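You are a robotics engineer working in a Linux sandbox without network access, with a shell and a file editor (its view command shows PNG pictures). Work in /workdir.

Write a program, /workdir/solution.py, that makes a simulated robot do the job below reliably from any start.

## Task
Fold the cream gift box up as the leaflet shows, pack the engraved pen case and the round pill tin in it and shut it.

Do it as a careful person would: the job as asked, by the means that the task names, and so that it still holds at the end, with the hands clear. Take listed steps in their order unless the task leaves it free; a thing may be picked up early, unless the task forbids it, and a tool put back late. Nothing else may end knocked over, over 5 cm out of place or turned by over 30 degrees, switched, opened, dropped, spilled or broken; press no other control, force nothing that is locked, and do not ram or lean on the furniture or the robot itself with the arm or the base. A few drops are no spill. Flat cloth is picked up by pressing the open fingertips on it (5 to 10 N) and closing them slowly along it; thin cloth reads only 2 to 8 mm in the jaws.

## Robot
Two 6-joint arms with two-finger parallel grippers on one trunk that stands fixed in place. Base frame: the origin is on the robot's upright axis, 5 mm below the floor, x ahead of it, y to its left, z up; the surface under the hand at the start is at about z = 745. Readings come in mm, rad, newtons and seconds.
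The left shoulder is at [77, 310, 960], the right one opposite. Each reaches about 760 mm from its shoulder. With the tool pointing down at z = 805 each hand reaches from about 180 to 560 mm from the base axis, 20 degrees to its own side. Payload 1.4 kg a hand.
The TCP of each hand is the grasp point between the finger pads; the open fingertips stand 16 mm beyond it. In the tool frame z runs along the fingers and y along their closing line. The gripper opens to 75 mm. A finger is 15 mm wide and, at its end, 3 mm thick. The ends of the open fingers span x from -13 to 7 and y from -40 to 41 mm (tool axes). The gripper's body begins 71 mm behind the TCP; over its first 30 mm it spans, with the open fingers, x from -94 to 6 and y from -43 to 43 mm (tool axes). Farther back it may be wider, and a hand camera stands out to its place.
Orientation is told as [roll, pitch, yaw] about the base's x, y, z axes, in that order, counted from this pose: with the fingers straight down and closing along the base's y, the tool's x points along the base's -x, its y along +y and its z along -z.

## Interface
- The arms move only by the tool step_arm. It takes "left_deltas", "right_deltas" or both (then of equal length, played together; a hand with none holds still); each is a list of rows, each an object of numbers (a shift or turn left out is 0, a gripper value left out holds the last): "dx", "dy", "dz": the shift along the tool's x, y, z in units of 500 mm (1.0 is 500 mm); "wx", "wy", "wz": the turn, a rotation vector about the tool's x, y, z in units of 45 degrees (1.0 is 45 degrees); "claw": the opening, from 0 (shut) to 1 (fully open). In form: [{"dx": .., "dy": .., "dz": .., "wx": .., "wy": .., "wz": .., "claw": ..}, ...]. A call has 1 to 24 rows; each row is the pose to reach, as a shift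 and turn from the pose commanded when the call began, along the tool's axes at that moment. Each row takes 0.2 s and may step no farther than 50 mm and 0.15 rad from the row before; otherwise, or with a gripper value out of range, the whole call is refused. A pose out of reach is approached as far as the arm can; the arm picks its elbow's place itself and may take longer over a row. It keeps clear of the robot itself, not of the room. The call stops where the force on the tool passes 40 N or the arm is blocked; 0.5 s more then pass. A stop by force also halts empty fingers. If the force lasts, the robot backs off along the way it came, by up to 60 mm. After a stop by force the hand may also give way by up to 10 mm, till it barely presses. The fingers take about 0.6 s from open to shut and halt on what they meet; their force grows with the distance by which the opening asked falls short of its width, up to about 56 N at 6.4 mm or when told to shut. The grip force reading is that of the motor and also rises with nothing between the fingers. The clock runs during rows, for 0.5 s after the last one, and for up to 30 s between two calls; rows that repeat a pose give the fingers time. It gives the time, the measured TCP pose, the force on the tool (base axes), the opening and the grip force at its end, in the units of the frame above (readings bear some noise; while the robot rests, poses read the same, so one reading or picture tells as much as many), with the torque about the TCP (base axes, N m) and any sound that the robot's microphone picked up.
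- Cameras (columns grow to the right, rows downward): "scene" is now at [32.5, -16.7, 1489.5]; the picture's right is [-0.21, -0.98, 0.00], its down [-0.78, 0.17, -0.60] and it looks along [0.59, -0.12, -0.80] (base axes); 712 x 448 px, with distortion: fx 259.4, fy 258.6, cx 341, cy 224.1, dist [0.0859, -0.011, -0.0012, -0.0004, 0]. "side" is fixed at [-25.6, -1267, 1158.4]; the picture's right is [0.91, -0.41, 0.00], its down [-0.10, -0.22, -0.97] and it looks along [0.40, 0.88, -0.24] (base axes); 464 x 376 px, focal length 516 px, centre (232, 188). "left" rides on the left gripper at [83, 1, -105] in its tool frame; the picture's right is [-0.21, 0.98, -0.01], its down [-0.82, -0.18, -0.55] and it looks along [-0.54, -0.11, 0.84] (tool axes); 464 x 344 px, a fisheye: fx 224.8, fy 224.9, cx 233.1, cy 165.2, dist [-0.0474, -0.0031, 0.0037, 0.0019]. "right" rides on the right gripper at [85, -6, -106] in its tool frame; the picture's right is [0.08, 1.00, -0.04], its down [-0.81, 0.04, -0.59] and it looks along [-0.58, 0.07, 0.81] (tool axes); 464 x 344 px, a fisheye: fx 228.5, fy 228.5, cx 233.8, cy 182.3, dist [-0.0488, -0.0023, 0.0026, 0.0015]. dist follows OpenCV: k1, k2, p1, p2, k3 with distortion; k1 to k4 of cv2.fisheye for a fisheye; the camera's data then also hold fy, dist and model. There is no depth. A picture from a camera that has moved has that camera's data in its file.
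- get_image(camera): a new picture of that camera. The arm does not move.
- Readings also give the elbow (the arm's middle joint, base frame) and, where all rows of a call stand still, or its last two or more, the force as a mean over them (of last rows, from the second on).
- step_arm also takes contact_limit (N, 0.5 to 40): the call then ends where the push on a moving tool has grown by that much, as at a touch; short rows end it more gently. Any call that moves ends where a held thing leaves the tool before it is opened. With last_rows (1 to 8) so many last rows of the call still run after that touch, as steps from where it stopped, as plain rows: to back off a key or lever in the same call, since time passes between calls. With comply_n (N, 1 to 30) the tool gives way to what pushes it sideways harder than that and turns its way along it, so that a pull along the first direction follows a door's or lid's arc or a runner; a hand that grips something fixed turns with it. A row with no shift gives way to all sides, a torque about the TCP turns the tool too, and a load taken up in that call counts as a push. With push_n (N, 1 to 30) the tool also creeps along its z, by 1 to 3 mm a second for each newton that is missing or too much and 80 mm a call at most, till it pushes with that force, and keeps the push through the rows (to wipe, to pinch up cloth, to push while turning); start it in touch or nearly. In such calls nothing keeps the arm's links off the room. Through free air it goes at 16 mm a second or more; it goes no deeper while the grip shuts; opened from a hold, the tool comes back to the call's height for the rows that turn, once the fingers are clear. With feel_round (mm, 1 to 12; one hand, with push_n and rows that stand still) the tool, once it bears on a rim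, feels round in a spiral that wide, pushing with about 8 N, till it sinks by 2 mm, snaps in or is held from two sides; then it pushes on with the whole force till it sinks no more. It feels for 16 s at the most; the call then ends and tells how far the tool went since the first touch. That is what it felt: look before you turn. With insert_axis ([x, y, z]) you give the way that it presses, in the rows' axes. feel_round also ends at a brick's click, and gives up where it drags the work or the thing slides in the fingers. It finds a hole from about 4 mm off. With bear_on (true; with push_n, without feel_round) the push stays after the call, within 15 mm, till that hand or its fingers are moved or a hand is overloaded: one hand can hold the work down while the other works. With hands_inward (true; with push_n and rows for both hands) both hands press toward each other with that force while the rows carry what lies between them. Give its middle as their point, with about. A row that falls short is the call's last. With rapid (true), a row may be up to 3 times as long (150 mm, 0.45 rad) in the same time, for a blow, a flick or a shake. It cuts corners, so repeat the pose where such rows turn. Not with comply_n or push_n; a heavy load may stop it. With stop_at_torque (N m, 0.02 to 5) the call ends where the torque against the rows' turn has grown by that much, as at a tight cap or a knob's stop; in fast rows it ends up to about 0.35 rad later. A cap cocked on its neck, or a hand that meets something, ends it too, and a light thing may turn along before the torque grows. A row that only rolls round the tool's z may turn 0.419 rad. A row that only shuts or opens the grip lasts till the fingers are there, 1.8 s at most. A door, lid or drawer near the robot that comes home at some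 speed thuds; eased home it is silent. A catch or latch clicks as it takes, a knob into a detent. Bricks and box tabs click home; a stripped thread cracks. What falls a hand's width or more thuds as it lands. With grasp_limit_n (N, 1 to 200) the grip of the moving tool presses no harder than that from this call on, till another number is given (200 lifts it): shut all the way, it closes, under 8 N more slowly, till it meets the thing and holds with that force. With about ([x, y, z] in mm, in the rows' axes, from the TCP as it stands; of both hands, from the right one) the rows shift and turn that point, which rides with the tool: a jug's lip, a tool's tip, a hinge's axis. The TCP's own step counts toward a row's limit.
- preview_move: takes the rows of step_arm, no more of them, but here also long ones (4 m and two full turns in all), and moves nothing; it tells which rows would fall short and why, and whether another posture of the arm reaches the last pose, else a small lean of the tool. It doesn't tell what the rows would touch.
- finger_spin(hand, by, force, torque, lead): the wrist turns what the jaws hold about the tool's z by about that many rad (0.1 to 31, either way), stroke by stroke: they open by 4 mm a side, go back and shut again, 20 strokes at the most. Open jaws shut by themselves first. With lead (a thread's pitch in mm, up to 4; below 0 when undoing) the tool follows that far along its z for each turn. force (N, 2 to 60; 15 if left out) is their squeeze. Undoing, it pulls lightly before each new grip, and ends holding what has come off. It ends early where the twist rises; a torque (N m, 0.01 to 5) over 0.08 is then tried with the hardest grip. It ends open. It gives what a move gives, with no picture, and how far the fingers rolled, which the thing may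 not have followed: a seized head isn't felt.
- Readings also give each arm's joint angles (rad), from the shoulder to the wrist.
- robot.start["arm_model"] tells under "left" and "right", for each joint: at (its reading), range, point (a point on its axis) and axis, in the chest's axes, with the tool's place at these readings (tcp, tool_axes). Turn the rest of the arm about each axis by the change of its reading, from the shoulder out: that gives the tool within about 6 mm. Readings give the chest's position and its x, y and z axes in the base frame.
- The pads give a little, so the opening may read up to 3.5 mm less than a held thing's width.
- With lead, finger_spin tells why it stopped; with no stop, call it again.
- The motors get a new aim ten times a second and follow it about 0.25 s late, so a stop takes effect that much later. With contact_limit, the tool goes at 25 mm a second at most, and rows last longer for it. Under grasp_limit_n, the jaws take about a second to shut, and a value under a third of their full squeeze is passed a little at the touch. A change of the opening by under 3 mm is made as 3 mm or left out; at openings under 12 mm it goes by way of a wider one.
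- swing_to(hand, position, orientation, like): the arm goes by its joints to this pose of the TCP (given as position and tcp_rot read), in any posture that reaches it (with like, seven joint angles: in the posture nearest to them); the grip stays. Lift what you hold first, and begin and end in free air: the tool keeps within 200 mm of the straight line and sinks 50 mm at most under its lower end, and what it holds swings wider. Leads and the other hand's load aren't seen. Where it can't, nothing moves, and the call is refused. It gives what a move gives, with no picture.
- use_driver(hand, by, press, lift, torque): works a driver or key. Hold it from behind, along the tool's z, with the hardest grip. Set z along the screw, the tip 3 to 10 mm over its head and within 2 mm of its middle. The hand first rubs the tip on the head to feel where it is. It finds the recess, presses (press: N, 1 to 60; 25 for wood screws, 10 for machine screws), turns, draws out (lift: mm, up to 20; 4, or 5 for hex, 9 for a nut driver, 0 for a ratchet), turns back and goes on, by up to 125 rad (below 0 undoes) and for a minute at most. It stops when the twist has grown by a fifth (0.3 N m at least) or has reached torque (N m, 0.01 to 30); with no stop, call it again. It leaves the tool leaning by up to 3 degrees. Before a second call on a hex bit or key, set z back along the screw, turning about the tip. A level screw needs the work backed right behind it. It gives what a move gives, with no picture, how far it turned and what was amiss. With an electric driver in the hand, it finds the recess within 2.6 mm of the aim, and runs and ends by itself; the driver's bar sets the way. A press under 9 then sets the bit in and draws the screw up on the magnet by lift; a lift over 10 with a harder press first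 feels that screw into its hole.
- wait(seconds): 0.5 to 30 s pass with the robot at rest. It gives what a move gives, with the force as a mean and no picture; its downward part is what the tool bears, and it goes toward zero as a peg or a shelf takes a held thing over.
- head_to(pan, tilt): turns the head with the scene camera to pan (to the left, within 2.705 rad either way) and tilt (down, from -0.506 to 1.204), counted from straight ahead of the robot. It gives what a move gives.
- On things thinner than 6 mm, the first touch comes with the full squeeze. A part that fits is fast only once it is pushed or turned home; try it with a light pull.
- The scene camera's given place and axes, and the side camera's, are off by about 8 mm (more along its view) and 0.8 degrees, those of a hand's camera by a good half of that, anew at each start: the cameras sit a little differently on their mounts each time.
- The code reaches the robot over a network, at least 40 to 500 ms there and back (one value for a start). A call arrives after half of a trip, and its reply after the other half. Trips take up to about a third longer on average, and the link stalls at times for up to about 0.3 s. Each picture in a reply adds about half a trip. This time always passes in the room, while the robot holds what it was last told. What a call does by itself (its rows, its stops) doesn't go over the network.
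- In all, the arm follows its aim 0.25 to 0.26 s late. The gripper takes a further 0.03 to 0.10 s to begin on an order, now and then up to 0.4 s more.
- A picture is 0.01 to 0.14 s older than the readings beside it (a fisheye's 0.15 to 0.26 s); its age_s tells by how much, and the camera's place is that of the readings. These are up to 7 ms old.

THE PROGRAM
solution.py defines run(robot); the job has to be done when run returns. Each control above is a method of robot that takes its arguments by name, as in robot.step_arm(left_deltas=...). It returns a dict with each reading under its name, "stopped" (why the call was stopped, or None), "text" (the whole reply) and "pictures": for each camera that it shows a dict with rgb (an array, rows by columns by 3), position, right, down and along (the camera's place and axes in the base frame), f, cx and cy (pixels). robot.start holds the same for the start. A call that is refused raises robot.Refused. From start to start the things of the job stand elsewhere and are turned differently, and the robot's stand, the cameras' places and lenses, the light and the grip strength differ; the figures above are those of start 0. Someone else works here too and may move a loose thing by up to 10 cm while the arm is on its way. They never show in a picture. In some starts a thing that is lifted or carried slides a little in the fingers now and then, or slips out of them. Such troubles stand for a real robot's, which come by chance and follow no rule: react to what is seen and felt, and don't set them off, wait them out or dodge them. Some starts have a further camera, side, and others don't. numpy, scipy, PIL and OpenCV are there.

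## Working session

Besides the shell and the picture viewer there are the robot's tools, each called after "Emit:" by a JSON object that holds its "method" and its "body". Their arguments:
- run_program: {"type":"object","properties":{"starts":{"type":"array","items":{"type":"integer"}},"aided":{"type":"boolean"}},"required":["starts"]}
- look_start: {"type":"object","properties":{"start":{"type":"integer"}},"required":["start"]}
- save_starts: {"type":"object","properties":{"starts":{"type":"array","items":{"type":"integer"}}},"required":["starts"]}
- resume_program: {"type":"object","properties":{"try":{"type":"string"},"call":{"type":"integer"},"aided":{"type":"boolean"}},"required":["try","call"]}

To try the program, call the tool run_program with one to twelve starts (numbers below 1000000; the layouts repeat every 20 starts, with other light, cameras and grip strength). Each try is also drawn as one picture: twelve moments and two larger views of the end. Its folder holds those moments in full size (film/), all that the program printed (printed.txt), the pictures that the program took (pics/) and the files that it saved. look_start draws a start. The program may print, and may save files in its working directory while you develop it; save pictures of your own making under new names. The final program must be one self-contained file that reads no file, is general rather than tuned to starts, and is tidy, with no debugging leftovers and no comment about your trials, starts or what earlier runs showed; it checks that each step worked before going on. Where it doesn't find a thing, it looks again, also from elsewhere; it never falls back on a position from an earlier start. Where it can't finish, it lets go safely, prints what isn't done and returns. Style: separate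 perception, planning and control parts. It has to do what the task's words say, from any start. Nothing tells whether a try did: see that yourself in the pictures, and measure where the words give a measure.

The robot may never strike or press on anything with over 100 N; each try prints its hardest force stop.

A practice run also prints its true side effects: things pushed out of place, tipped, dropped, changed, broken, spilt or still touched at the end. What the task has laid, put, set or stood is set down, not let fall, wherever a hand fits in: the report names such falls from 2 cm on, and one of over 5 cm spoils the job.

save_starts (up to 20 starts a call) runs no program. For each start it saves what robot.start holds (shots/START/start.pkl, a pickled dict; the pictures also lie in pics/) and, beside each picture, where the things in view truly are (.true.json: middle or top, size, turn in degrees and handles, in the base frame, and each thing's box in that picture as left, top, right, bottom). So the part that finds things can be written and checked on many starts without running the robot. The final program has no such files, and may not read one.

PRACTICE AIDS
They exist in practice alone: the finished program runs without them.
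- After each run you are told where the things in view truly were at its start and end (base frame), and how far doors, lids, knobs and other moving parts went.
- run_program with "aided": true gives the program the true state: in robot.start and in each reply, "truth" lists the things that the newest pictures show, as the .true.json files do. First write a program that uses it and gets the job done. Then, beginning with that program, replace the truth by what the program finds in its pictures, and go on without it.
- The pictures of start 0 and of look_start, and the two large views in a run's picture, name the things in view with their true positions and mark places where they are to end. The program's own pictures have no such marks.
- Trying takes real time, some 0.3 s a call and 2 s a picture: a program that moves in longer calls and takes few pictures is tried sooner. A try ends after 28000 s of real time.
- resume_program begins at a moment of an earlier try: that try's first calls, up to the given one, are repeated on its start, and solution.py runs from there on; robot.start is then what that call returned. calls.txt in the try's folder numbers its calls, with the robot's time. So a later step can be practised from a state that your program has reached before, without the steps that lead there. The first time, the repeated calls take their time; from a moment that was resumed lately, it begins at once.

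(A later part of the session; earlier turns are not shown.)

Emit:
{"method": "run_program", "body": {"starts": [0,1,4,7,17,6,8,10], "aided": true}}

```text
start 0: the program ran to its end; ended at 2166 s after 861 calls; force stops 0; side effects: none; picture: runs/070_start0/film.png
truly, at the start (base frame, mm): cream gift box middle [425.0, 37.0, 747.0], turned 162.0 degrees; engraved pen case middle [437.0, -503.0, 755.0], turned -163.0 degrees; cream gift box inside top [424.0, 35.0, 748.0], turned 162.0 degrees; round pill tin middle [598.0, 295.0, 755.0], turned -169.0 degrees; cream gift box lid flap middle [317.0, -300.0, 747.0], turned to 0.0 degrees (shut 90.0, open 0.0); cream gift box right front ear middle [339.0, 193.0, 747.0], turned to -0.0 degrees (shut 90.0, open 0.0); cream gift box left lid wing middle [464.0, -232.0, 747.0], turned to 0.0 degrees (shut 90.0, open 0.0); cream gift box lid middle [351.0, -192.0, 747.0], turned to 0.0 degrees (shut 90.0, open 0.0); cream gift box inner wall middle [481.0, 213.0, 747.0], turned to -0.0 degrees (shut 90.0, open 0.0); cream gift box wall top middle [472.0, 184.0, 747.0], turned to -0.0 degrees (shut 90.0, open 0.0); cream gift box right lid wing middle [236.0, -159.0, 747.0], turned to 0.0 degrees (shut 90.0, open 0.0); cream gift box front wall middle [462.0, 154.0, 747.0], turned to -0.0 degrees (shut 90.0, open 0.0)
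truly, at the end (base frame, mm): cream gift box middle [411.0, 105.0, 747.0], turned 180.0 degrees; engraved pen case middle [408.0, 60.0, 758.0], turned 179.0 degrees; cream gift box inside top [411.0, 103.0, 748.0], turned 180.0 degrees; round pill tin middle [409.0, 138.0, 758.0], turned 100.0 degrees; cream gift box wall top middle [411.0, 197.0, 803.0], turned to 81.0 degrees (shut 90.0, open 0.0); cream gift box front wall middle [411.0, 200.0, 775.0], turned to 89.6 degrees (shut 90.0, open 0.0); cream gift box inner wall middle [411.0, 193.0, 776.0], turned to 98.2 degrees (shut 90.0, open 0.0); cream gift box right front ear middle [340.0, 198.0, 775.0], turned to 89.6 degrees (shut 90.0, open 0.0); cream gift box lid flap middle [411.0, 189.0, 772.0], turned to 85.6 degrees (shut 90.0, open 0.0); cream gift box left front ear middle [483.0, 196.0, 775.0], turned to 89.6 degrees (shut 90.0, open 0.0); cream gift box lid middle [411.0, 98.0, 799.0], turned to 94.2 degrees (shut 90.0, open 0.0)
truly, parts that move: cream gift box lid flap turns from 90 (shut) to 0 (open) degrees: 0 at the start, 0 to 103.3 on the way, 85.6 at the end; cream gift box right front ear turns from 90 (shut) to 0 (open) degrees: -0 at the start, -21.4 to 156.4 on the way, 89.6 at the end; cream gift box left lid wing turns from 90 (shut) to 0 (open) degrees: 0 at the start, 0 to 172 on the way, 96.9 at the end; cream gift box lid turns from 90 (shut) to 0 (open) degrees: 0 at the start, -2 to 94.2 on the way, 94.2 at the end; cream gift box inner wall turns from 90 (shut) to 0 (open) degrees: -0 at the start, -0 to 110.1 on the way, 98.2 at the end; cream gift box wall top turns from 90 (shut) to 0 (open) degrees: -0 at the start, -0.3 to 110.1 on the way, 81 at the end; cream gift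 box right lid wing turns from 90 (shut) to 0 (open) degrees: 0 at the start, 0 to 172 on the way, 98.6 at the end; cream gift box front wall turns from 90 (shut) to 0 (open) degrees: -0 at the start, -1.3 to 92 on the way, 89.6 at the end

start 1: the program ran to its end; ended at 1512 s after 653 calls; force stops 0; side effects: none; picture: runs/070_start1/film.png
truly, at the start (base frame, mm): cream gift box middle [377.0, -3.0, 738.0], turned -165.0 degrees; engraved pen case middle [360.0, -444.0, 747.0], turned -81.0 degrees; cream gift box inside top [377.0, -4.0, 740.0], turned -165.0 degrees; round pill tin middle [403.0, 318.0, 747.0], turned 134.0 degrees; cream gift box front wall middle [347.0, 107.0, 738.0], turned to -0.0 degrees (shut 90.0, open 0.0); cream gift box wall top middle [340.0, 135.0, 738.0], turned to -0.0 degrees (shut 90.0, open 0.0); cream gift box inner wall middle [332.0, 163.0, 738.0], turned to -0.0 degrees (shut 90.0, open 0.0); cream gift box right front ear middle [219.0, 75.0, 738.0], turned to -0.0 degrees (shut 90.0, open 0.0); cream gift box left front ear middle [474.0, 144.0, 738.0], turned to -0.0 degrees (shut 90.0, open 0.0); cream gift box right side middle [249.0, -37.0, 738.0], turned to 0.0 degrees (shut 90.0, open 0.0); cream gift box right back ear middle [279.0, -146.0, 738.0], turned to 0.0 degrees (shut 90.0, open 0.0); cream gift box left side middle [505.0, 32.0, 738.0], turned to 0.0 degrees (shut 90.0, open 0.0); cream gift box back wall middle [406.0, -112.0, 738.0], turned to -0.0 degrees (shut 90.0, open 0.0); cream gift box right lid wing middle [318.0, -252.0, 738.0], turned to 0.0 degrees (shut 90.0, open 0.0); cream gift box lid middle [435.0, -217.0, 738.0], turned to 0.0 degrees (shut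 90.0, open 0.0); cream gift box left back ear middle [534.0, -78.0, 738.0], turned to 0.0 degrees (shut 90.0, open 0.0)
truly, at the end (base frame, mm): cream gift box middle [373.0, 19.0, 738.0], turned -176.0 degrees; engraved pen case middle [377.0, -17.0, 750.0], turned 5.0 degrees; cream gift box inside top [373.0, 17.0, 740.0], turned -176.0 degrees; round pill tin middle [369.0, 51.0, 750.0], turned 138.0 degrees; cream gift box wall top middle [367.0, 103.0, 791.0], turned to 80.3 degrees (shut 90.0, open 0.0)
truly, parts that move: cream gift box front wall turns from 90 (shut) to 0 (open) degrees: -0 at the start, -0.7 to 90.8 on the way, 89.5 at the end; cream gift box wall top turns from 90 (shut) to 0 (open) degrees: -0 at the start, -0.7 to 98 on the way, 80.3 at the end; cream gift box inner wall turns from 90 (shut) to 0 (open) degrees: -0 at the start, -0 to 108.9 on the way, 98.8 at the end; cream gift box right front ear turns from 90 (shut) to 0 (open) degrees: -0 at the start, -18.6 to 156 on the way, 89.6 at the end; cream gift box left front ear turns from 90 (shut) to 0 (open) degrees: -0 at the start, -9.6 to 157.6 on the way, 89.6 at the end; cream gift box right side turns from 90 (shut) to 0 (open) degrees: 0 at the start, 0 to 142.8 on the way, 89.7 at the end; cream gift box right back ear turns from 90 (shut) to 0 (open) degrees: 0 at the start, -18.6 to 157.5 on the way, 89.8 at the end; cream gift box left side turns from 90 (shut) to 0 (open) degrees: 0 at the start, 0 to 139.2 on the way, 89.7 at the end

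start 4: the program ran to its end; ended at 1412 s after 615 calls; force stops 1, the hardest at 50 N; side effects: none; picture: runs/070_start4/film.png
truly, at the start (base frame, mm): cream gift box middle [389.0, -77.0, 739.0], turned -175.0 degrees; engraved pen case middle [273.0, -472.0, 747.0], turned -135.0 degrees; cream gift box inside top [389.0, -79.0, 740.0], turned -175.0 degrees; round pill tin middle [594.0, 244.0, 747.0], turned 17.0 degrees; cream gift box right back ear middle [269.0, -206.0, 739.0], turned to 0.0 degrees (shut 90.0, open 0.0); cream gift box back wall middle [399.0, -196.0, 739.0], turned to -0.0 degrees (shut 90.0, open 0.0); cream gift box right lid wing middle [290.0, -323.0, 739.0], turned to 0.0 degrees (shut 90.0, open 0.0); cream gift box lid middle [409.0, -309.0, 739.0], turned to 0.0 degrees (shut 90.0, open 0.0); cream gift box right side middle [259.0, -89.0, 739.0], turned to 0.0 degrees (shut 90.0, open 0.0); cream gift box left back ear middle [529.0, -184.0, 739.0], turned to 0.0 degrees (shut 90.0, open 0.0); cream gift box left lid wing middle [528.0, -303.0, 739.0], turned to 0.0 degrees (shut 90.0, open 0.0); cream gift box lid flap middle [418.0, -418.0, 739.0], turned to 0.0 degrees (shut 90.0, open 0.0); cream gift box left side middle [519.0, -66.0, 739.0], turned to 0.0 degrees (shut 90.0, open 0.0); cream gift box right front ear middle [249.0, 31.0, 739.0], turned to -0.0 degrees (shut 90.0, open 0.0); cream gift box front wall middle [379.0, 41.0, 739.0], turned to -0.0 degrees (shut 90.0, open 0.0); cream gift box wall top middle [376.0, 71.0, 739.0], turned to -0.0 degrees (shut 90.0, open 0.0)
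truly, at the end (base frame, mm): cream gift box middle [369.0, 64.0, 739.0], turned -179.0 degrees; engraved pen case middle [388.0, -557.0, 747.0], turned -180.0 degrees; cream gift box inside top [369.0, 62.0, 740.0], turned -179.0 degrees; round pill tin middle [594.0, 244.0, 747.0], turned 17.0 degrees; cream gift box lid flap middle [377.0, -276.0, 765.0], turned to 2.0 degrees (shut 90.0, open 0.0); cream gift box inner wall middle [366.0, 212.0, 798.0], turned to 14.3 degrees (shut 90.0, open 0.0); cream gift box wall top middle [366.0, 203.0, 770.0], turned to 25.9 degrees (shut 90.0, open 0.0); cream gift box lid middle [374.0, -168.0, 751.0], turned to 6.3 degrees (shut 90.0, open 0.0); cream gift box front wall middle [367.0, 179.0, 753.0], turned to 32.6 degrees (shut 90.0, open 0.0); cream gift box left front ear middle [444.0, 156.0, 769.0], turned to 88.2 degrees (shut 90.0, open 0.0); cream gift box left lid wing middle [494.0, -169.0, 752.0], turned to 1.3 degrees (shut 90.0, open 0.0)
truly, parts that move: cream gift box right back ear turns from 90 (shut) to 0 (open) degrees: 0 at the start, -15.8 to 157.2 on the way, 72 at the end; cream gift box back wall turns from 90 (shut) to 0 (open) degrees: -0 at the start, -0.5 to 12.5 on the way, 1 at the end; cream gift box right lid wing turns from 90 (shut) to 0 (open) degrees: 0 at the start, -1 to 0.2 on the way, 0.2 at the end; cream gift box lid turns from 90 (shut) to 0 (open) degrees: 0 at the start, 0 to 11.5 on the way, 6.3 at the end; cream gift box right side turns from 90 (shut) to 0 (open) degrees: 0 at the start, 0 to 142.3 on the way, 73.2 at the end; cream gift box left back ear turns from 90 (shut) to 0 (open) degrees: 0 at the start, -11.3 to 156.6 on the way, 87.3 at the end; cream gift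 box left lid wing turns from 90 (shut) to 0 (open) degrees: 0 at the start, 0 to 1.3 on the way, 1.3 at the end; cream gift box lid flap turns from 90 (shut) to 0 (open) degrees: 0 at the start, 0 to 2 on the way, 2 at the end

start 7: the program ran to its end; ended at 1829 s after 720 calls; force stops 0; side effects: none; picture: runs/070_start7/film.png
truly, at the start (base frame, mm): cream gift box middle [360.0, 168.0, 750.0], turned 171.0 degrees; engraved pen case middle [490.0, -247.0, 759.0], turned 24.0 degrees; cream gift box inside top [360.0, 166.0, 752.0], turned 171.0 degrees; round pill tin middle [209.0, 352.0, 759.0], turned 171.0 degrees; cream gift box right front ear middle [262.0, 291.0, 750.0], turned to -0.0 degrees (shut 90.0, open 0.0); cream gift box front wall middle [378.0, 275.0, 750.0], turned to -0.0 degrees (shut 90.0, open 0.0); cream gift box right side middle [245.0, 186.0, 750.0], turned to 0.0 degrees (shut 90.0, open 0.0); cream gift box wall top middle [383.0, 305.0, 750.0], turned to -0.0 degrees (shut 90.0, open 0.0); cream gift box inner wall middle [387.0, 334.0, 750.0], turned to -0.0 degrees (shut 90.0, open 0.0); cream gift box right back ear middle [228.0, 80.0, 750.0], turned to 0.0 degrees (shut 90.0, open 0.0); cream gift box left front ear middle [493.0, 253.0, 750.0], turned to -0.0 degrees (shut 90.0, open 0.0); cream gift box back wall middle [343.0, 60.0, 750.0], turned to -0.0 degrees (shut 90.0, open 0.0); cream gift box left side middle [476.0, 149.0, 750.0], turned to 0.0 degrees (shut 90.0, open 0.0); cream gift box lid flap middle [310.0, -139.0, 750.0], turned to 0.0 degrees (shut 90.0, open 0.0); cream gift box left back ear middle [458.0, 43.0, 750.0], turned to 0.0 degrees (shut 90.0, open 0.0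); cream gift box right lid wing middle [220.0, -28.0, 750.0], turned to 0.0 degrees (shut 90.0, open 0.0)
truly, at the end (base frame, mm): cream gift box middle [365.0, 136.0, 750.0], turned -175.0 degrees; engraved pen case middle [371.0, 98.0, 762.0], turned 5.0 degrees; cream gift box inside top [366.0, 134.0, 752.0], turned -175.0 degrees; round pill tin middle [365.0, 158.0, 762.0], turned 176.0 degrees; cream gift box wall top middle [359.0, 214.0, 805.0], turned to 80.0 degrees (shut 90.0, open 0.0); cream gift box left front ear middle [420.0, 219.0, 777.0], turned to 89.6 degrees (shut 90.0, open 0.0); cream gift box front wall middle [358.0, 217.0, 778.0], turned to 89.6 degrees (shut 90.0, open 0.0); cream gift box inner wall middle [359.0, 210.0, 779.0], turned to 99.1 degrees (shut 90.0, open 0.0); cream gift box lid flap middle [359.0, 206.0, 775.0], turned to 85.4 degrees (shut 90.0, open 0.0); cream gift box right front ear middle [296.0, 208.0, 778.0], turned to 89.6 degrees (shut 90.0, open 0.0); cream gift box lid middle [366.0, 129.0, 801.0], turned to 94.5 degrees (shut 90.0, open 0.0); cream gift box left side middle [454.0, 144.0, 778.0], turned to 91.3 degrees (shut 90.0, open 0.0); cream gift box left lid wing middle [448.0, 139.0, 780.0], turned to 96.9 degrees (shut 90.0, open 0.0)
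truly, parts that move: cream gift box right front ear turns from 90 (shut) to 0 (open) degrees: -0 at the start, -24.4 to 157.1 on the way, 89.6 at the end; cream gift box front wall turns from 90 (shut) to 0 (open) degrees: -0 at the start, -0.1 to 90.6 on the way, 89.6 at the end; cream gift box right side turns from 90 (shut) to 0 (open) degrees: 0 at the start, 0 to 145.1 on the way, 89.6 at the end; cream gift box wall top turns from 90 (shut) to 0 (open) degrees: -0 at the start, -0.3 to 97.8 on the way, 80 at the end; cream gift box inner wall turns from 90 (shut) to 0 (open) degrees: -0 at the start, -0 to 110.6 on the way, 99.1 at the end; cream gift box right back ear turns from 90 (shut) to 0 (open) degrees: 0 at the start, -24.3 to 156.5 on the way, 89.5 at the end; cream gift box left front ear turns from 90 (shut) to 0 (open) degrees: -0 at the start, -16.7 to 156.5 on the way, 89.6 at the end; cream gift box back wall turns from 90 (shut) to 0 (open) degrees: -0 at the start, -1.8 to 90.5 on the way, 88 at the end

start 17: the program ran to its end; ended at 1770 s after 769 calls; force stops 0; side effects: none; picture: runs/070_start17/film.png
truly, at the start (base frame, mm): cream gift box middle [424.0, 104.0, 737.0], turned 24.0 degrees; engraved pen case middle [435.0, -277.0, 746.0], turned -1.0 degrees; cream gift box inside top [423.0, 106.0, 739.0], turned 24.0 degrees; round pill tin middle [569.0, 345.0, 746.0], turned -81.0 degrees; cream gift box left front ear middle [351.0, -51.0, 737.0], turned to -0.0 degrees (shut 90.0, open 0.0); cream gift box left side middle [305.0, 51.0, 737.0], turned to 0.0 degrees (shut 90.0, open 0.0); cream gift box wall top middle [481.0, -24.0, 737.0], turned to -0.0 degrees (shut 90.0, open 0.0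); cream gift box inner wall middle [493.0, -51.0, 737.0], turned to -0.0 degrees (shut 90.0, open 0.0); cream gift box lid flap middle [294.0, 394.0, 737.0], turned to 0.0 degrees (shut 90.0, open 0.0); cream gift box front wall middle [469.0, 3.0, 737.0], turned to -0.0 degrees (shut 90.0, open 0.0); cream gift box left back ear middle [261.0, 152.0, 737.0], turned to 0.0 degrees (shut 90.0, open 0.0); cream gift box lid middle [336.0, 302.0, 737.0], turned to -0.0 degrees (shut 90.0, open 0.0); cream gift box left lid wing middle [225.0, 256.0, 737.0], turned to 0.0 degrees (shut 90.0, open 0.0); cream gift box right lid wing middle [443.0, 354.0, 737.0], turned to 0.0 degrees (shut 90.0, open 0.0); cream gift box back wall middle [379.0, 205.0, 737.0], turned to -0.0 degrees (shut 90.0, open 0.0); cream gift box right front ear middle [588.0, 56.0, 737.0], turned to -0.0 degrees (shut 90.0, open 0.0)
truly, at the end (base frame, mm): cream gift box middle [398.0, -97.0, 737.0], turned 3.0 degrees; engraved pen case middle [398.0, -57.0, 749.0], turned 2.0 degrees; cream gift box inside top [398.0, -95.0, 739.0], turned 3.0 degrees; round pill tin middle [397.0, -129.0, 749.0], turned -95.0 degrees; cream gift box wall top middle [402.0, -178.0, 791.0], turned to 82.1 degrees (shut 90.0, open 0.0); cream gift box front wall middle [402.0, -181.0, 764.0], turned to 89.5 degrees (shut 90.0, open 0.0); cream gift box inner wall middle [402.0, -174.0, 765.0], turned to 97.1 degrees (shut 90.0, open 0.0); cream gift box left front ear middle [330.0, -181.0, 764.0], turned to 89.6 degrees (shut 90.0, open 0.0); cream gift box lid flap middle [401.0, -169.0, 762.0], turned to 85.2 degrees (shut 90.0, open 0.0); cream gift box right front ear middle [474.0, -174.0, 764.0],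 turned to 89.6 degrees (shut 90.0, open 0.0)
truly, parts that move: cream gift box left front ear turns from 90 (shut) to 0 (open) degrees: -0 at the start, -20.4 to 156.8 on the way, 89.6 at the end; cream gift box left side turns from 90 (shut) to 0 (open) degrees: 0 at the start, 0 to 143.5 on the way, 89.7 at the end; cream gift box wall top turns from 90 (shut) to 0 (open) degrees: -0 at the start, -0.7 to 105.7 on the way, 82.1 at the end; cream gift box inner wall turns from 90 (shut) to 0 (open) degrees: -0 at the start, -0 to 110 on the way, 97.1 at the end; cream gift box lid flap turns from 90 (shut) to 0 (open) degrees: 0 at the start, 0 to 103 on the way, 85.2 at the end; cream gift box front wall turns from 90 (shut) to 0 (open) degrees: -0 at the start, -0.5 to 90.7 on the way, 89.5 at the end; cream gift box left back ear turns from 90 (shut) to 0 (open) degrees: 0 at the start, -20.4 to 156.8 on the way, 89.8 at the end; cream gift box lid turns from 90 (shut) to 0 (open) degrees: -0 at the start, -1.7 to 94.6 on the way, 94.6 at the end

start 6: the program ran to its end; ended at 1601 s after 689 calls; force stops 1, the hardest at 40 N; side effects: none; picture: runs/070_start6/film.png
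truly, at the start (base frame, mm): cream gift box middle [422.0, -38.0, 739.0], turned 157.0 degrees; engraved pen case middle [460.0, -385.0, 748.0], turned -101.0 degrees; cream gift box inside top [422.0, -39.0, 741.0], turned 157.0 degrees; round pill tin middle [635.0, 330.0, 748.0], turned -44.0 degrees; cream gift box lid flap middle [304.0, -311.0, 739.0], turned to 0.0 degrees (shut 90.0, open 0.0); cream gift box lid middle [341.0, -224.0, 739.0], turned to -0.0 degrees (shut 90.0, open 0.0); cream gift box left lid wing middle [436.0, -269.0, 739.0], turned to 0.0 degrees (shut 90.0, open 0.0); cream gift box right lid wing middle [245.0, -186.0, 739.0], turned to 0.0 degrees (shut 90.0, open 0.0); cream gift box right front ear middle [358.0, 103.0, 739.0], turned to -0.0 degrees (shut 90.0, open 0.0)
truly, at the end (base frame, mm): cream gift box middle [395.0, 55.0, 739.0], turned -175.0 degrees; engraved pen case middle [394.0, 19.0, 751.0], turned -175.0 degrees; cream gift box inside top [395.0, 54.0, 741.0], turned -175.0 degrees; round pill tin middle [391.0, 86.0, 751.0], turned -130.0 degrees; cream gift box wall top middle [389.0, 131.0, 789.0], turned to 81.5 degrees (shut 90.0, open 0.0)
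truly, parts that move: cream gift box lid flap turns from 90 (shut) to 0 (open) degrees: 0 at the start, 0 to 104.6 on the way, 84.8 at the end; cream gift box lid turns from 90 (shut) to 0 (open) degrees: -0 at the start, -2 to 94.9 on the way, 94.9 at the end; cream gift box left lid wing turns from 90 (shut) to 0 (open) degrees: 0 at the start, 0 to 172 on the way, 97.2 at the end; cream gift box right lid wing turns from 90 (shut) to 0 (open) degrees: 0 at the start, 0 to 172 on the way, 96.8 at the end; cream gift box right front ear turns from 90 (shut) to 0 (open) degrees: -0 at the start, -20.6 to 156.6 on the way, 89.6 at the end; cream gift box inner wall turns from 90 (shut) to 0 (open) degrees: -0 at the start, -0 to 109 on the way, 97.6 at the end; cream gift box wall top turns from 90 (shut) to 0 (open) degrees: -0 at the start, -1.3 to 105.2 on the way, 81.5 at the end; cream gift box front wall turns from 90 (shut) to 0 (open) degrees: -0 at the start, -0.3 to 90.8 on the way, 89.5 at the end

start 8: the program ran to its end; ended at 2036 s after 777 calls; force stops 0; side effects: none; picture: runs/070_start8/film.png
truly, at the start (base frame, mm): cream gift box middle [479.0, 101.0, 732.0], turned -163.0 degrees; engraved pen case middle [406.0, -266.0, 741.0], turned -13.0 degrees; cream gift box inside top [480.0, 100.0, 734.0], turned -163.0 degrees; round pill tin middle [687.0, 258.0, 740.0], turned 152.0 degrees; cream gift box right back ear middle [391.0, -45.0, 732.0], turned to 0.0 degrees (shut 90.0, open 0.0); cream gift box right side middle [357.0, 64.0, 732.0], turned to 0.0 degrees (shut 90.0, open 0.0); cream gift box right lid wing middle [434.0, -150.0, 732.0], turned to 0.0 degrees (shut 90.0, open 0.0); cream gift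 box right front ear middle [322.0, 176.0, 732.0], turned to -0.0 degrees (shut 90.0, open 0.0); cream gift box back wall middle [513.0, -8.0, 732.0], turned to -0.0 degrees (shut 90.0, open 0.0); cream gift box inner wall middle [429.0, 263.0, 732.0], turned to -0.0 degrees (shut 90.0, open 0.0); cream gift box lid middle [545.0, -112.0, 732.0], turned to 0.0 degrees (shut 90.0, open 0.0); cream gift box wall top middle [437.0, 237.0, 732.0], turned to -0.0 degrees (shut 90.0, open 0.0); cream gift box front wall middle [445.0, 211.0, 732.0], turned to -0.0 degrees (shut 90.0, open 0.0); cream gift box lid flap middle [576.0, -212.0, 732.0], turned to 0.0 degrees (shut 90.0, open 0.0)
truly, at the end (base frame, mm): cream gift box middle [430.0, 143.0, 732.0], turned -172.0 degrees; engraved pen case middle [435.0, 101.0, 744.0], turned 7.0 degrees; cream gift box inside top [430.0, 141.0, 734.0], turned -172.0 degrees; round pill tin middle [423.0, 177.0, 743.0], turned 101.0 degrees; cream gift box wall top middle [417.0, 229.0, 781.0], turned to 80.3 degrees (shut 90.0, open 0.0); cream gift box front wall middle [417.0, 232.0, 757.0], turned to 89.5 degrees (shut 90.0, open 0.0); cream gift box inner wall middle [418.0, 225.0, 758.0], turned to 98.7 degrees (shut 90.0, open 0.0); cream gift box lid flap middle [418.0, 221.0, 754.0], turned to 85.1 degrees (shut 90.0, open 0.0); cream gift box right front ear middle [345.0, 218.0, 757.0], turned to 89.6 degrees (shut 90.0, open 0.0); cream gift box left front ear middle [488.0, 239.0, 756.0], turned to 89.6 degrees (shut 90.0, open 0.0); cream gift box lid middle [431.0, 136.0, 778.0], turned to 94.6 degrees (shut 90.0, open 0.0)
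truly, parts that move: cream gift box right back ear turns from 90 (shut) to 0 (open) degrees: 0 at the start, -22.1 to 156.9 on the way, 89.7 at the end; cream gift box right side turns from 90 (shut) to 0 (open) degrees: 0 at the start, 0 to 144 on the way, 89.6 at the end; cream gift box right lid wing turns from 90 (shut) to 0 (open) degrees: 0 at the start, 0 to 167.5 on the way, 95.7 at the end; cream gift box right front ear turns from 90 (shut) to 0 (open) degrees: -0 at the start, -22.1 to 156.7 on the way, 89.6 at the end; cream gift box back wall turns from 90 (shut) to 0 (open) degrees: -0 at the start, -1.4 to 90.5 on the way, 87.6 at the end; cream gift box inner wall turns from 90 (shut) to 0 (open) degrees: -0 at the start, -0 to 108.4 on the way, 98.7 at the end; cream gift box lid turns from 90 (shut) to 0 (open) degrees: 0 at the start, -1.9 to 94.6 on the way, 94.6 at the end; cream gift box wall top turns from 90 (shut) to 0 (open) degrees: -0 at the start, -0.6 to 98.1 on the way, 80.3 at the end

start 10: the program ran to its end; ended at 1033 s after 458 calls; force stops 0; side effects: gift box inner is still touched; picture: runs/070_start10/film.png
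truly, at the start (base frame, mm): cream gift box middle [330.0, 62.0, 737.0], turned 169.0 degrees; engraved pen case middle [503.0, -383.0, 746.0], turned -63.0 degrees; cream gift box inside top [329.0, 60.0, 739.0], turned 169.0 degrees; round pill tin middle [405.0, 443.0, 746.0], turned -128.0 degrees; cream gift box lid flap middle [263.0, -277.0, 737.0], turned to 0.0 degrees (shut 90.0, open 0.0); cream gift box left lid wing middle [389.0, -193.0, 737.0], turned to 0.0 degrees (shut 90.0, open 0.0); cream gift box inner wall middle [364.0, 235.0, 737.0], turned to -0.0 degrees (shut 90.0, open 0.0); cream gift box right front ear middle [238.0, 202.0, 737.0], turned to -0.0 degrees (shut 90.0, open 0.0); cream gift box lid middle [284.0, -169.0, 737.0], turned to 0.0 degrees (shut 90.0, open 0.0); cream gift box wall top middle [358.0, 208.0, 737.0], turned to -0.0 degrees (shut 90.0, open 0.0); cream gift box front wall middle [353.0, 180.0, 737.0], turned to -0.0 degrees (shut 90.0, open 0.0); cream gift box right lid wing middle [178.0, -151.0, 737.0], turned to 0.0 degrees (shut 90.0, open 0.0)
truly, at the end (base frame, mm): cream gift box middle [430.0, 332.0, 929.0], turned -166.0 degrees; engraved pen case middle [503.0, -383.0, 746.0], turned -63.0 degrees; cream gift box inside top [431.0, 330.0, 929.0], turned -166.0 degrees; round pill tin middle [405.0, 443.0, 746.0], turned -128.0 degrees; cream gift box inner wall middle [383.0, 400.0, 1079.0], turned to 4.7 degrees (shut 90.0, open 0.0); cream gift box wall top middle [388.0, 402.0, 1051.0], turned to 21.2 degrees (shut 90.0, open 0.0); cream gift box front wall middle [395.0, 394.0, 1026.0], turned to 14.1 degrees (shut 90.0, open 0.0); cream gift box right front ear middle [341.0, 345.0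, 1005.0], turned to 88.5 degrees (shut 90.0, open 0.0); cream gift box left front ear middle [471.0, 376.0, 1032.0], turned to 88.5 degrees (shut 90.0, open 0.0); cream gift box right side middle [341.0, 289.0, 926.0], turned to 83.9 degrees (shut 90.0, open 0.0); cream gift box left side middle [524.0, 336.0, 963.0], turned to 80.1 degrees (shut 90.0, open 0.0); cream gift box right back ear middle [396.0, 242.0, 861.0], turned to 88.0 degrees (shut 90.0, open 0.0); cream gift box left back ear middle [526.0, 274.0, 888.0], turned to 87.5 degrees (shut 90.0, open 0.0); cream gift box back wall middle [466.0, 260.0, 841.0], turned to 16.3 degrees (shut 90.0, open 0.0); cream gift box lid middle [500.0, 160.0, 798.0], turned to 16.9 degrees (shut 90.0, open 0.0); cream gift box right lid wing middle [399.0, 132.0, 776.0], turned to -1.4 degrees (shut 90.0, open 0.0)
truly, parts that move: cream gift box lid flap turns from 90 (shut) to 0 (open) degrees: 0 at the start, 0 to 12.6 on the way, 1.1 at the end; cream gift box left lid wing turns from 90 (shut) to 0 (open) degrees: 0 at the start, -1.5 to 0 on the way, -1.5 at the end; cream gift box inner wall turns from 90 (shut) to 0 (open) degrees: -0 at the start, -1.6 to 27.4 on the way, 4.7 at the end; cream gift box right front ear turns from 90 (shut) to 0 (open) degrees: -0 at the start, -17.7 to 156.4 on the way, 88.5 at the end; cream gift box lid turns from 90 (shut) to 0 (open) degrees: 0 at the start, 0 to 28.7 on the way, 16.9 at the end; cream gift box wall top turns from 90 (shut) to 0 (open) degrees: -0 at the start, -0.4 to 106 on the way, 21.2 at the end; cream gift box front wall turns from 90 (shut) to 0 (open) degrees: -0 at the start, -1.1 to 90.9 on the way, 14.1 at the end; cream gift box right lid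 wing turns from 90 (shut) to 0 (open) degrees: 0 at the start, -1.4 to 0.4 on the way, -1.4 at the end
```

```bash
cd /workdir/dev && bash out 8
```

```text
== 070_start0
cal [204 190 55] [416 38 747] -18 76585785533575965484644577369 #105 see case [0 4] see tin [-0 -1] 
lift:s- l21 -> s-=4^23 #126
lift:s- l20 -> s-=19^42 #146
rais:s- l22/25 -> s-=84^144 fe-=-8^0~0 be-=-8^0~0 #176
>363,85,-8#189 lift:s+ l25 -> s+=0^10 at 352,86,-8 #209
lift:s+ l24 STOP#221(6 (left): the held thing ) -> s+=2 at 335,87,-5 #231
lift:s+ l25 -> s+=17^39 #251
rais:s+ t:fe+ >377,76,-1#317 t:fe- >368,33,-0#350 t:be+ >386,43,3#383 t:be- l:inner raise_front l25/8 -> front=46^88 #444
crease_top l7/25 -> front=37^46 top=62^110~57 fe+=85~89 #462
curl_inner l13/10 STOP#492(the inner wall doesn't roll over) -> front=52^91 top=63^80~44 inner=10^22~58 fe+=90^106 #504
curl_inner l13/10 STOP#525(out of reach) STOP#527(out of reach) -> front=53^92 top=52^63~79 inner=7~99 at 391,-0,1 #537
curl_inner l20/17 STOP#552(3 (left): the held thing ) STOP#553(9 (left): the held thing ) STOP#555(4 (left): the held thing ) (heard: click, click #561) -> front=90 top=81^91 inner=98^110 s+=89 s-=89 #569
l:w+ >403,14,3#601 l:w- l:flap raise_back r25/25 -> back=21^78 #666
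>403,66,-15#679 fold:w+ r22/13 -> w+=98^172~101 #708
>370,73,12#721 fold:w- r25/22 -> back=26 w-=99^172 #749
fold:flap r25/23 -> flap=53^96 #771
>402,112,-1#784 shut r25/25 see case [-2 4] <pen case>401,69> see case/r [-1 1] see case [2 2] -> #802
see tin [-0 -1] <pill tin>403,141> see tin/l [6 -1] see tin [0 1] -> #819
see case [2 2] see tin [-2 -0] shut r25/25 -> back=88 lid=94 flap=86^103 #850
-> s+=90~96 #861
The box is folded, packed and shut t=2165 cpu=92
== 070_start1
cal [212 175 52] [372 -1 733] 15 99898978798989598889778756969 #106 see case [1 -3] see tin [-1 5] 
l:s- rais:s- l:s+ rais:s+ t:fe+ >374,61,-2#243 t:fe- >360,19,-1#276 t:be+ >374,24,5#308 t:be- l:inner raise_front l25/19 -> front=47^90 #367
crease_top l11/25 -> front=40 top=47^85 inner=7~1 #385
curl_inner l25/19 STOP#406(2 (left): the held thing ) (heard: click, click #415) -> front=90 top=80^98 inner=99^109 s+=89 s-=89 #424
l:w+ l:w- l:flap raise_back r18/24 -> back=22^77 #502
fold:w+ r16/25 -> w+=97^169 #529
fold:w- r12/25 -> w-=96^172 #556
fold:flap r25/25 -> back=26 flap=54^98~57 #578
shut r25/25 see case [-1 3] <pen case>371,-17> see case/r [-1 1] see case [-3 -0] -> #593
see tin [1 3] <pill tin>366,49> see tin/l [1 1] see tin [2 4] -> #610
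see case [-3 -0] see tin [2 4] shut r25/25 -> back=88 lid=94~100 flap=85^98 s+=90~96 #642
-> #653
The box is folded, packed and shut t=1512 cpu=74
== 070_start4
cal [208 185 53] [391 -83 740] 4 97558958998899777984788588797 #106 see case [3 1] see tin [1 7] 
l:s- rais:s- l:s+ [rais:s+>340,-6,15] <pen case>375,-565> see case/r [-3 -3] see case [2 -2] -> #194
-> #207
rais:s+ t:fe+ >378,20,0#269 t:fe- t:be+ t:be- l:inner raise_front l25/13 -> front=46^90 #368
>376,-12,-16#381 crease_top l8/25 -> front=40^48 top=50^89 fe+=90~95 s-=82~78 #401
curl_inner l23/18 STOP#430(the inner wall doesn't roll over) -> front=52^91~63 top=50^74~46 inner=12^28~41 s-=84~80 #442
curl_inner l22/20 STOP#462(6 (left): the held thing ) STOP#463(8 (left): the held thing ) STOP#470(3 (left): the held thing ) STOP#475(4 (left): the held thing ) STOP#480(21 (right): the force on ) -> front=22^90~26 top=16^60~3 inner=10^23~20 back=7~0 lid=7~13 s-=73^84~66 be-=72^90~-7 poserr[0.3 2.9] at 425,293,11 #490
>375,60,0#503 crease_top l8/25 STOP#510(the card is not between the fingers) -> front=30^42 top=21~6 inner=10~26 back=1 #521
crease_top l8/25 STOP#528(the card is not between the fingers) -> front=30^45 top=26~9 inner=13~32 lid=7 #539
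crease_top l8/25 STOP#546(the card is not between the fingers) -> front=31^46 top=26~8 inner=14~33 be-=72~-2 #557
crease_top l8/25 STOP#564(the card is not between the fingers) -> top=26~8 inner=14~34 #575
crease_top l8/25 STOP#582(the card is not between the fingers) -> top=26~7 inner=14~34 be-=72~2 #593
crease_top l8/25 STOP#600(the card is not between the fingers) -> top=26~7 inner=14~34 #611
Stopped because the front wall doesn't lock t=1412 cpu=76
== 070_start6
cal [180 159 49] [429 -35 735] -23 88788786554645698656766668275 #105 see case [6 -1] see tin [3 5] 
l:s- rais:s- l25/25 -> s-=84^144~80 fe-=-8~0 be-=-8~0 #155
>377,79,-6#168 l:s+ rais:s+ t:fe+ t:fe- >366,28,-0#273 t:be+ t:be- lift:inner l17 -> inner=11^29~8 #333
lift:inner l17 -> inner=18^40~14 #350
raise_front l25/11 -> front=43^88~39 top=-1~5 inner=13^26 s-=85 #373
crease_top l12/25 -> front=36 top=60^105~55 #393
curl_inner l19/16 STOP#410(2 (left): the held thing ) STOP#411(8 (left): the held thing ) (heard: click, click #417) -> front=90 top=81^98 inner=98^109 s+=89 s-=89 #424
l:w+ >403,58,5#456 l:w- l:flap raise_back r25/17 -> back=24^77 #521
fold:w+ r9/20 -> w+=98^172 #548
fold:w- r25/24 STOP#555(8 (right): the force on t) -> w-=17 #568
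fold:w- r25/24 -> back=28 w-=98^172 #594
fold:flap r25/25 -> flap=55^99~59 #615
shut r25/25 see case [6 -3] <pen case>404,23> see case/r [4 1] see case [1 1] -> #631
see tin [3 5] <pill tin>399,83> see tin/l [3 1] see tin [-0 3] -> #647
see case [1 1] see tin [-0 3] shut r25/25 -> back=88 lid=95 flap=85^105 s+=90~96 #678
-> flap=85~95 #689
The box is folded, packed and shut t=1601 cpu=71
== 070_start7
cal [180 164 54 ] [363 173 745] -8 99676766879867998967989798789 #105 see case [0 -1] see tin [-2 0] 
l:s+ [rais:s+>drag331,91,-18] -> at 341,110,-14 #139
rais:s+ >391,93,-13#182 l:s- rais:s- l11/11 -> s-=86^145 fe-=-10^0~0 be-=-10^0~0 #232
t:fe+ t:fe- >404,227,-19#284 t:be+ >383,133,-5#317 t:be- l:inner >337,95,-2#366 raise_front l8/13 -> front=45^89 inner=9^21~14 #389
crease_top l9/25 -> front=40 top=47^86~51 inner=8^17~5 #409
curl_inner l17/11 STOP#428(2 (left): the held thing ) (heard: click, click #438) -> front=90 top=80^98 inner=99^111~96 s+=89~92 s-=89 #446
l:w+ >387,146,-3#478 l:w- l:flap >375,133,6#525 raise_back r25/14 -> back=23^78 #552
fold:w+ r18/16 -> back=26 w+=97^169~101 #580
fold:w- r15/14 -> base=-26 w-=99^172 poserr[-0.4 8.8] #607
level r20 -> base=0 #616
fold:flap r25/25 -> base=-28 flap=55^99 poserr[-0 10.1] #638
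level r17 -> base=0 back=30 #647
shut r25/25 see case [0 -1] <pen case>372,101> see case/r [1 -2] see case [-2 1] -> #664
see tin [-2 0] <pill tin>367,163> see tin/l [-0 0] see tin [2 3] -> #679
see case [-1 0] see tin [3 2] shut r25/25 -> back=88 lid=94 flap=85^112 #709
-> s+=91~98 #720
The box is folded, packed and shut t=1829 cpu=78
== 070_start8
cal [207 180 48] [472 106 733] 18 99777989857677989688466688766 #105 see case [-1 -0] see tin [6 -1] 
l:s- rais:s- r25/25 -> s-=85^144~82 fe-=-9^0~0 be-=-9^0~0 #155
[lift:s+>407,154,1] <pen case>445,-355> see case/r [-1 -0] STOP#161(7 (right): the held thing) see case [-1 -0] -> #170
-> s-=82 #183
lift:s+ l25 -> s+=4^22 #203
lift:s+ l25 -> s+=9^29 #223
lift:s+ l25 -> s+=19^43 #243
rais:s+ t:fe+ t:fe- >386,212,-8#325 t:be+ t:be- lift:inner l18 -> inner=9^26 #386
lift:inner l18 -> inner=15^36 #403
raise_front l25/14 -> front=43^86 #426
crease_top l10/25 -> front=38 top=53^93 inner=12 #446
curl_inner l17/17 STOP#463(2 (left): the held thing ) STOP#464(8 (left): the held thing ) (heard: click, click #471) -> front=90 top=80^98 inner=99^108 s+=89 s-=89 #479
l:w+ >409,136,10#511 l:w- l:flap [raise_back>396,135,11] <pen case>480,-425> see case/r [1 -0] see case [-4 0] -> #566
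-> top=80~91 w+=16 #577
raise_back r25/25 -> back=22^76 #604
>372,82,-9#615 fold:w+ r24/24 -> w+=97^168~100 #643
[fold:w->434,148,8] -> at 423,149,8 #654
fold:w- r25/25 -> back=25 w-=97^168 #681
fold:flap r25/25 -> flap=57^101 #703
shut r15/25 see case [-4 0] <pen case>429,110> see case/r [-3 -2] see case [-4 1] -> #719
see tin [6 -1] <pill tin>418,177> see tin/l [4 -4] see tin [-0 1] -> #736
see case [-4 1] see tin [-0 1] shut r15/25 -> back=88 lid=95~98 flap=85^109 s+=92~96 #766
-> lid=95 #777
The box is folded, packed and shut t=2035 cpu=89
== 070_start10
cal [186 190 50] [330 65 734] -10 63586456697796867666955975865 #102 see case [1 3] see tin [-0 2] 
l:s+ rais:s+ >385,97,-0#167 l:s- rais:s- t:fe+ t:fe- >347,58,2#270 t:be+ >385,103,-1#301 t:be- l:inner raise_front l25/13 -> front=46^90 #361
crease_top l12/25 -> front=37^46~40 top=60^106 #379
curl_inner l13/16 STOP#406(the inner wall doesn't roll over) -> front=52^91 top=60^78~93 inner=12^23~17 s-=85~80 #417
curl_inner l13/16 STOP#428(2 (left): the held thing ) STOP#431(3 (left): the held thing ) STOP#438(3 (left): the held thing ) -> front=14^89~52 top=21^83~50 inner=5^14~53 back=16~0 lid=17^29~0 be+=88~0 s-=84~0 be-=88~-32 poserr[221.7 186.1] at 648,523,-24 misfit[8.8 137.6] #454
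[curl_inner>none] Stopped because there is no room for the hands t=1033 cpu=58
== 070_start17
cal [206 168 53] [427 104 736] 204 76666664974756655866899687956 #104 see case [-1 -5] see tin [1 -3] 
l:s+ rais:s+ l:s- rais:s- t:fe+ >372,-31,185#237 t:fe- >390,-3,176#270 t:be+ t:be- l:inner raise_front r15/14 -> front=47^90 #351
>396,-91,165#364 crease_top r8/25 -> front=37^46 top=60^106~54 #382
curl_inner r12/9 (heard: click, click #407) -> front=90 top=82^99~89 inner=97^110 s+=89 s-=89 #414
l:w+ >375,-60,180#445 l:w- l:flap raise_back l18/15 -> back=22^77 #507
>367,-103,165#520 fold:w+ l25/25 -> back=28 w+=97^169 #548
>380,-46,190#561 fold:w- l23/20 -> base=-26 w-=99^172 poserr[1.2 -10.1] #590
level l25 -> base=0 #599
fold:flap l25/21 -> base=-27 flap=55^100 poserr[0.8 -11.2] #621
level l25 -> base=0 #630
[shut>401,-85,183] <pen case>410,-425> see case/r [-1 -3] see case [-2 -2] -> #643
-> be-=89~86 #656
shut l24/25 see case [-2 -2] <pen case>398,-52> see case/r [-2 -2] see case [11 3] -> #671
see tin [1 -3] <pill tin>401,-116> see tin/l [-17 3] STOP#681(20 (left): the held thing) see tin [251 546] -> at 400,-98,183 #692
<pill tin>401,-125> see tin/l NO see tin [255 612] -> #699
<pill tin>401,-125> see tin/l NO STOP#704(the thing is not between the fingers) see tin NO see tin [6 -2] -> #714
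<pill tin>401,-125> see tin/r [4 3] see tin [-5 0] -> #728
see case [13 3] see tin [-5 0] shut l23/25 -> back=88 lid=95 flap=85^103 s-=90~96 #758
-> flap=85~80 s+=90 #769
The box is folded, packed and shut t=1770 cpu=96
```

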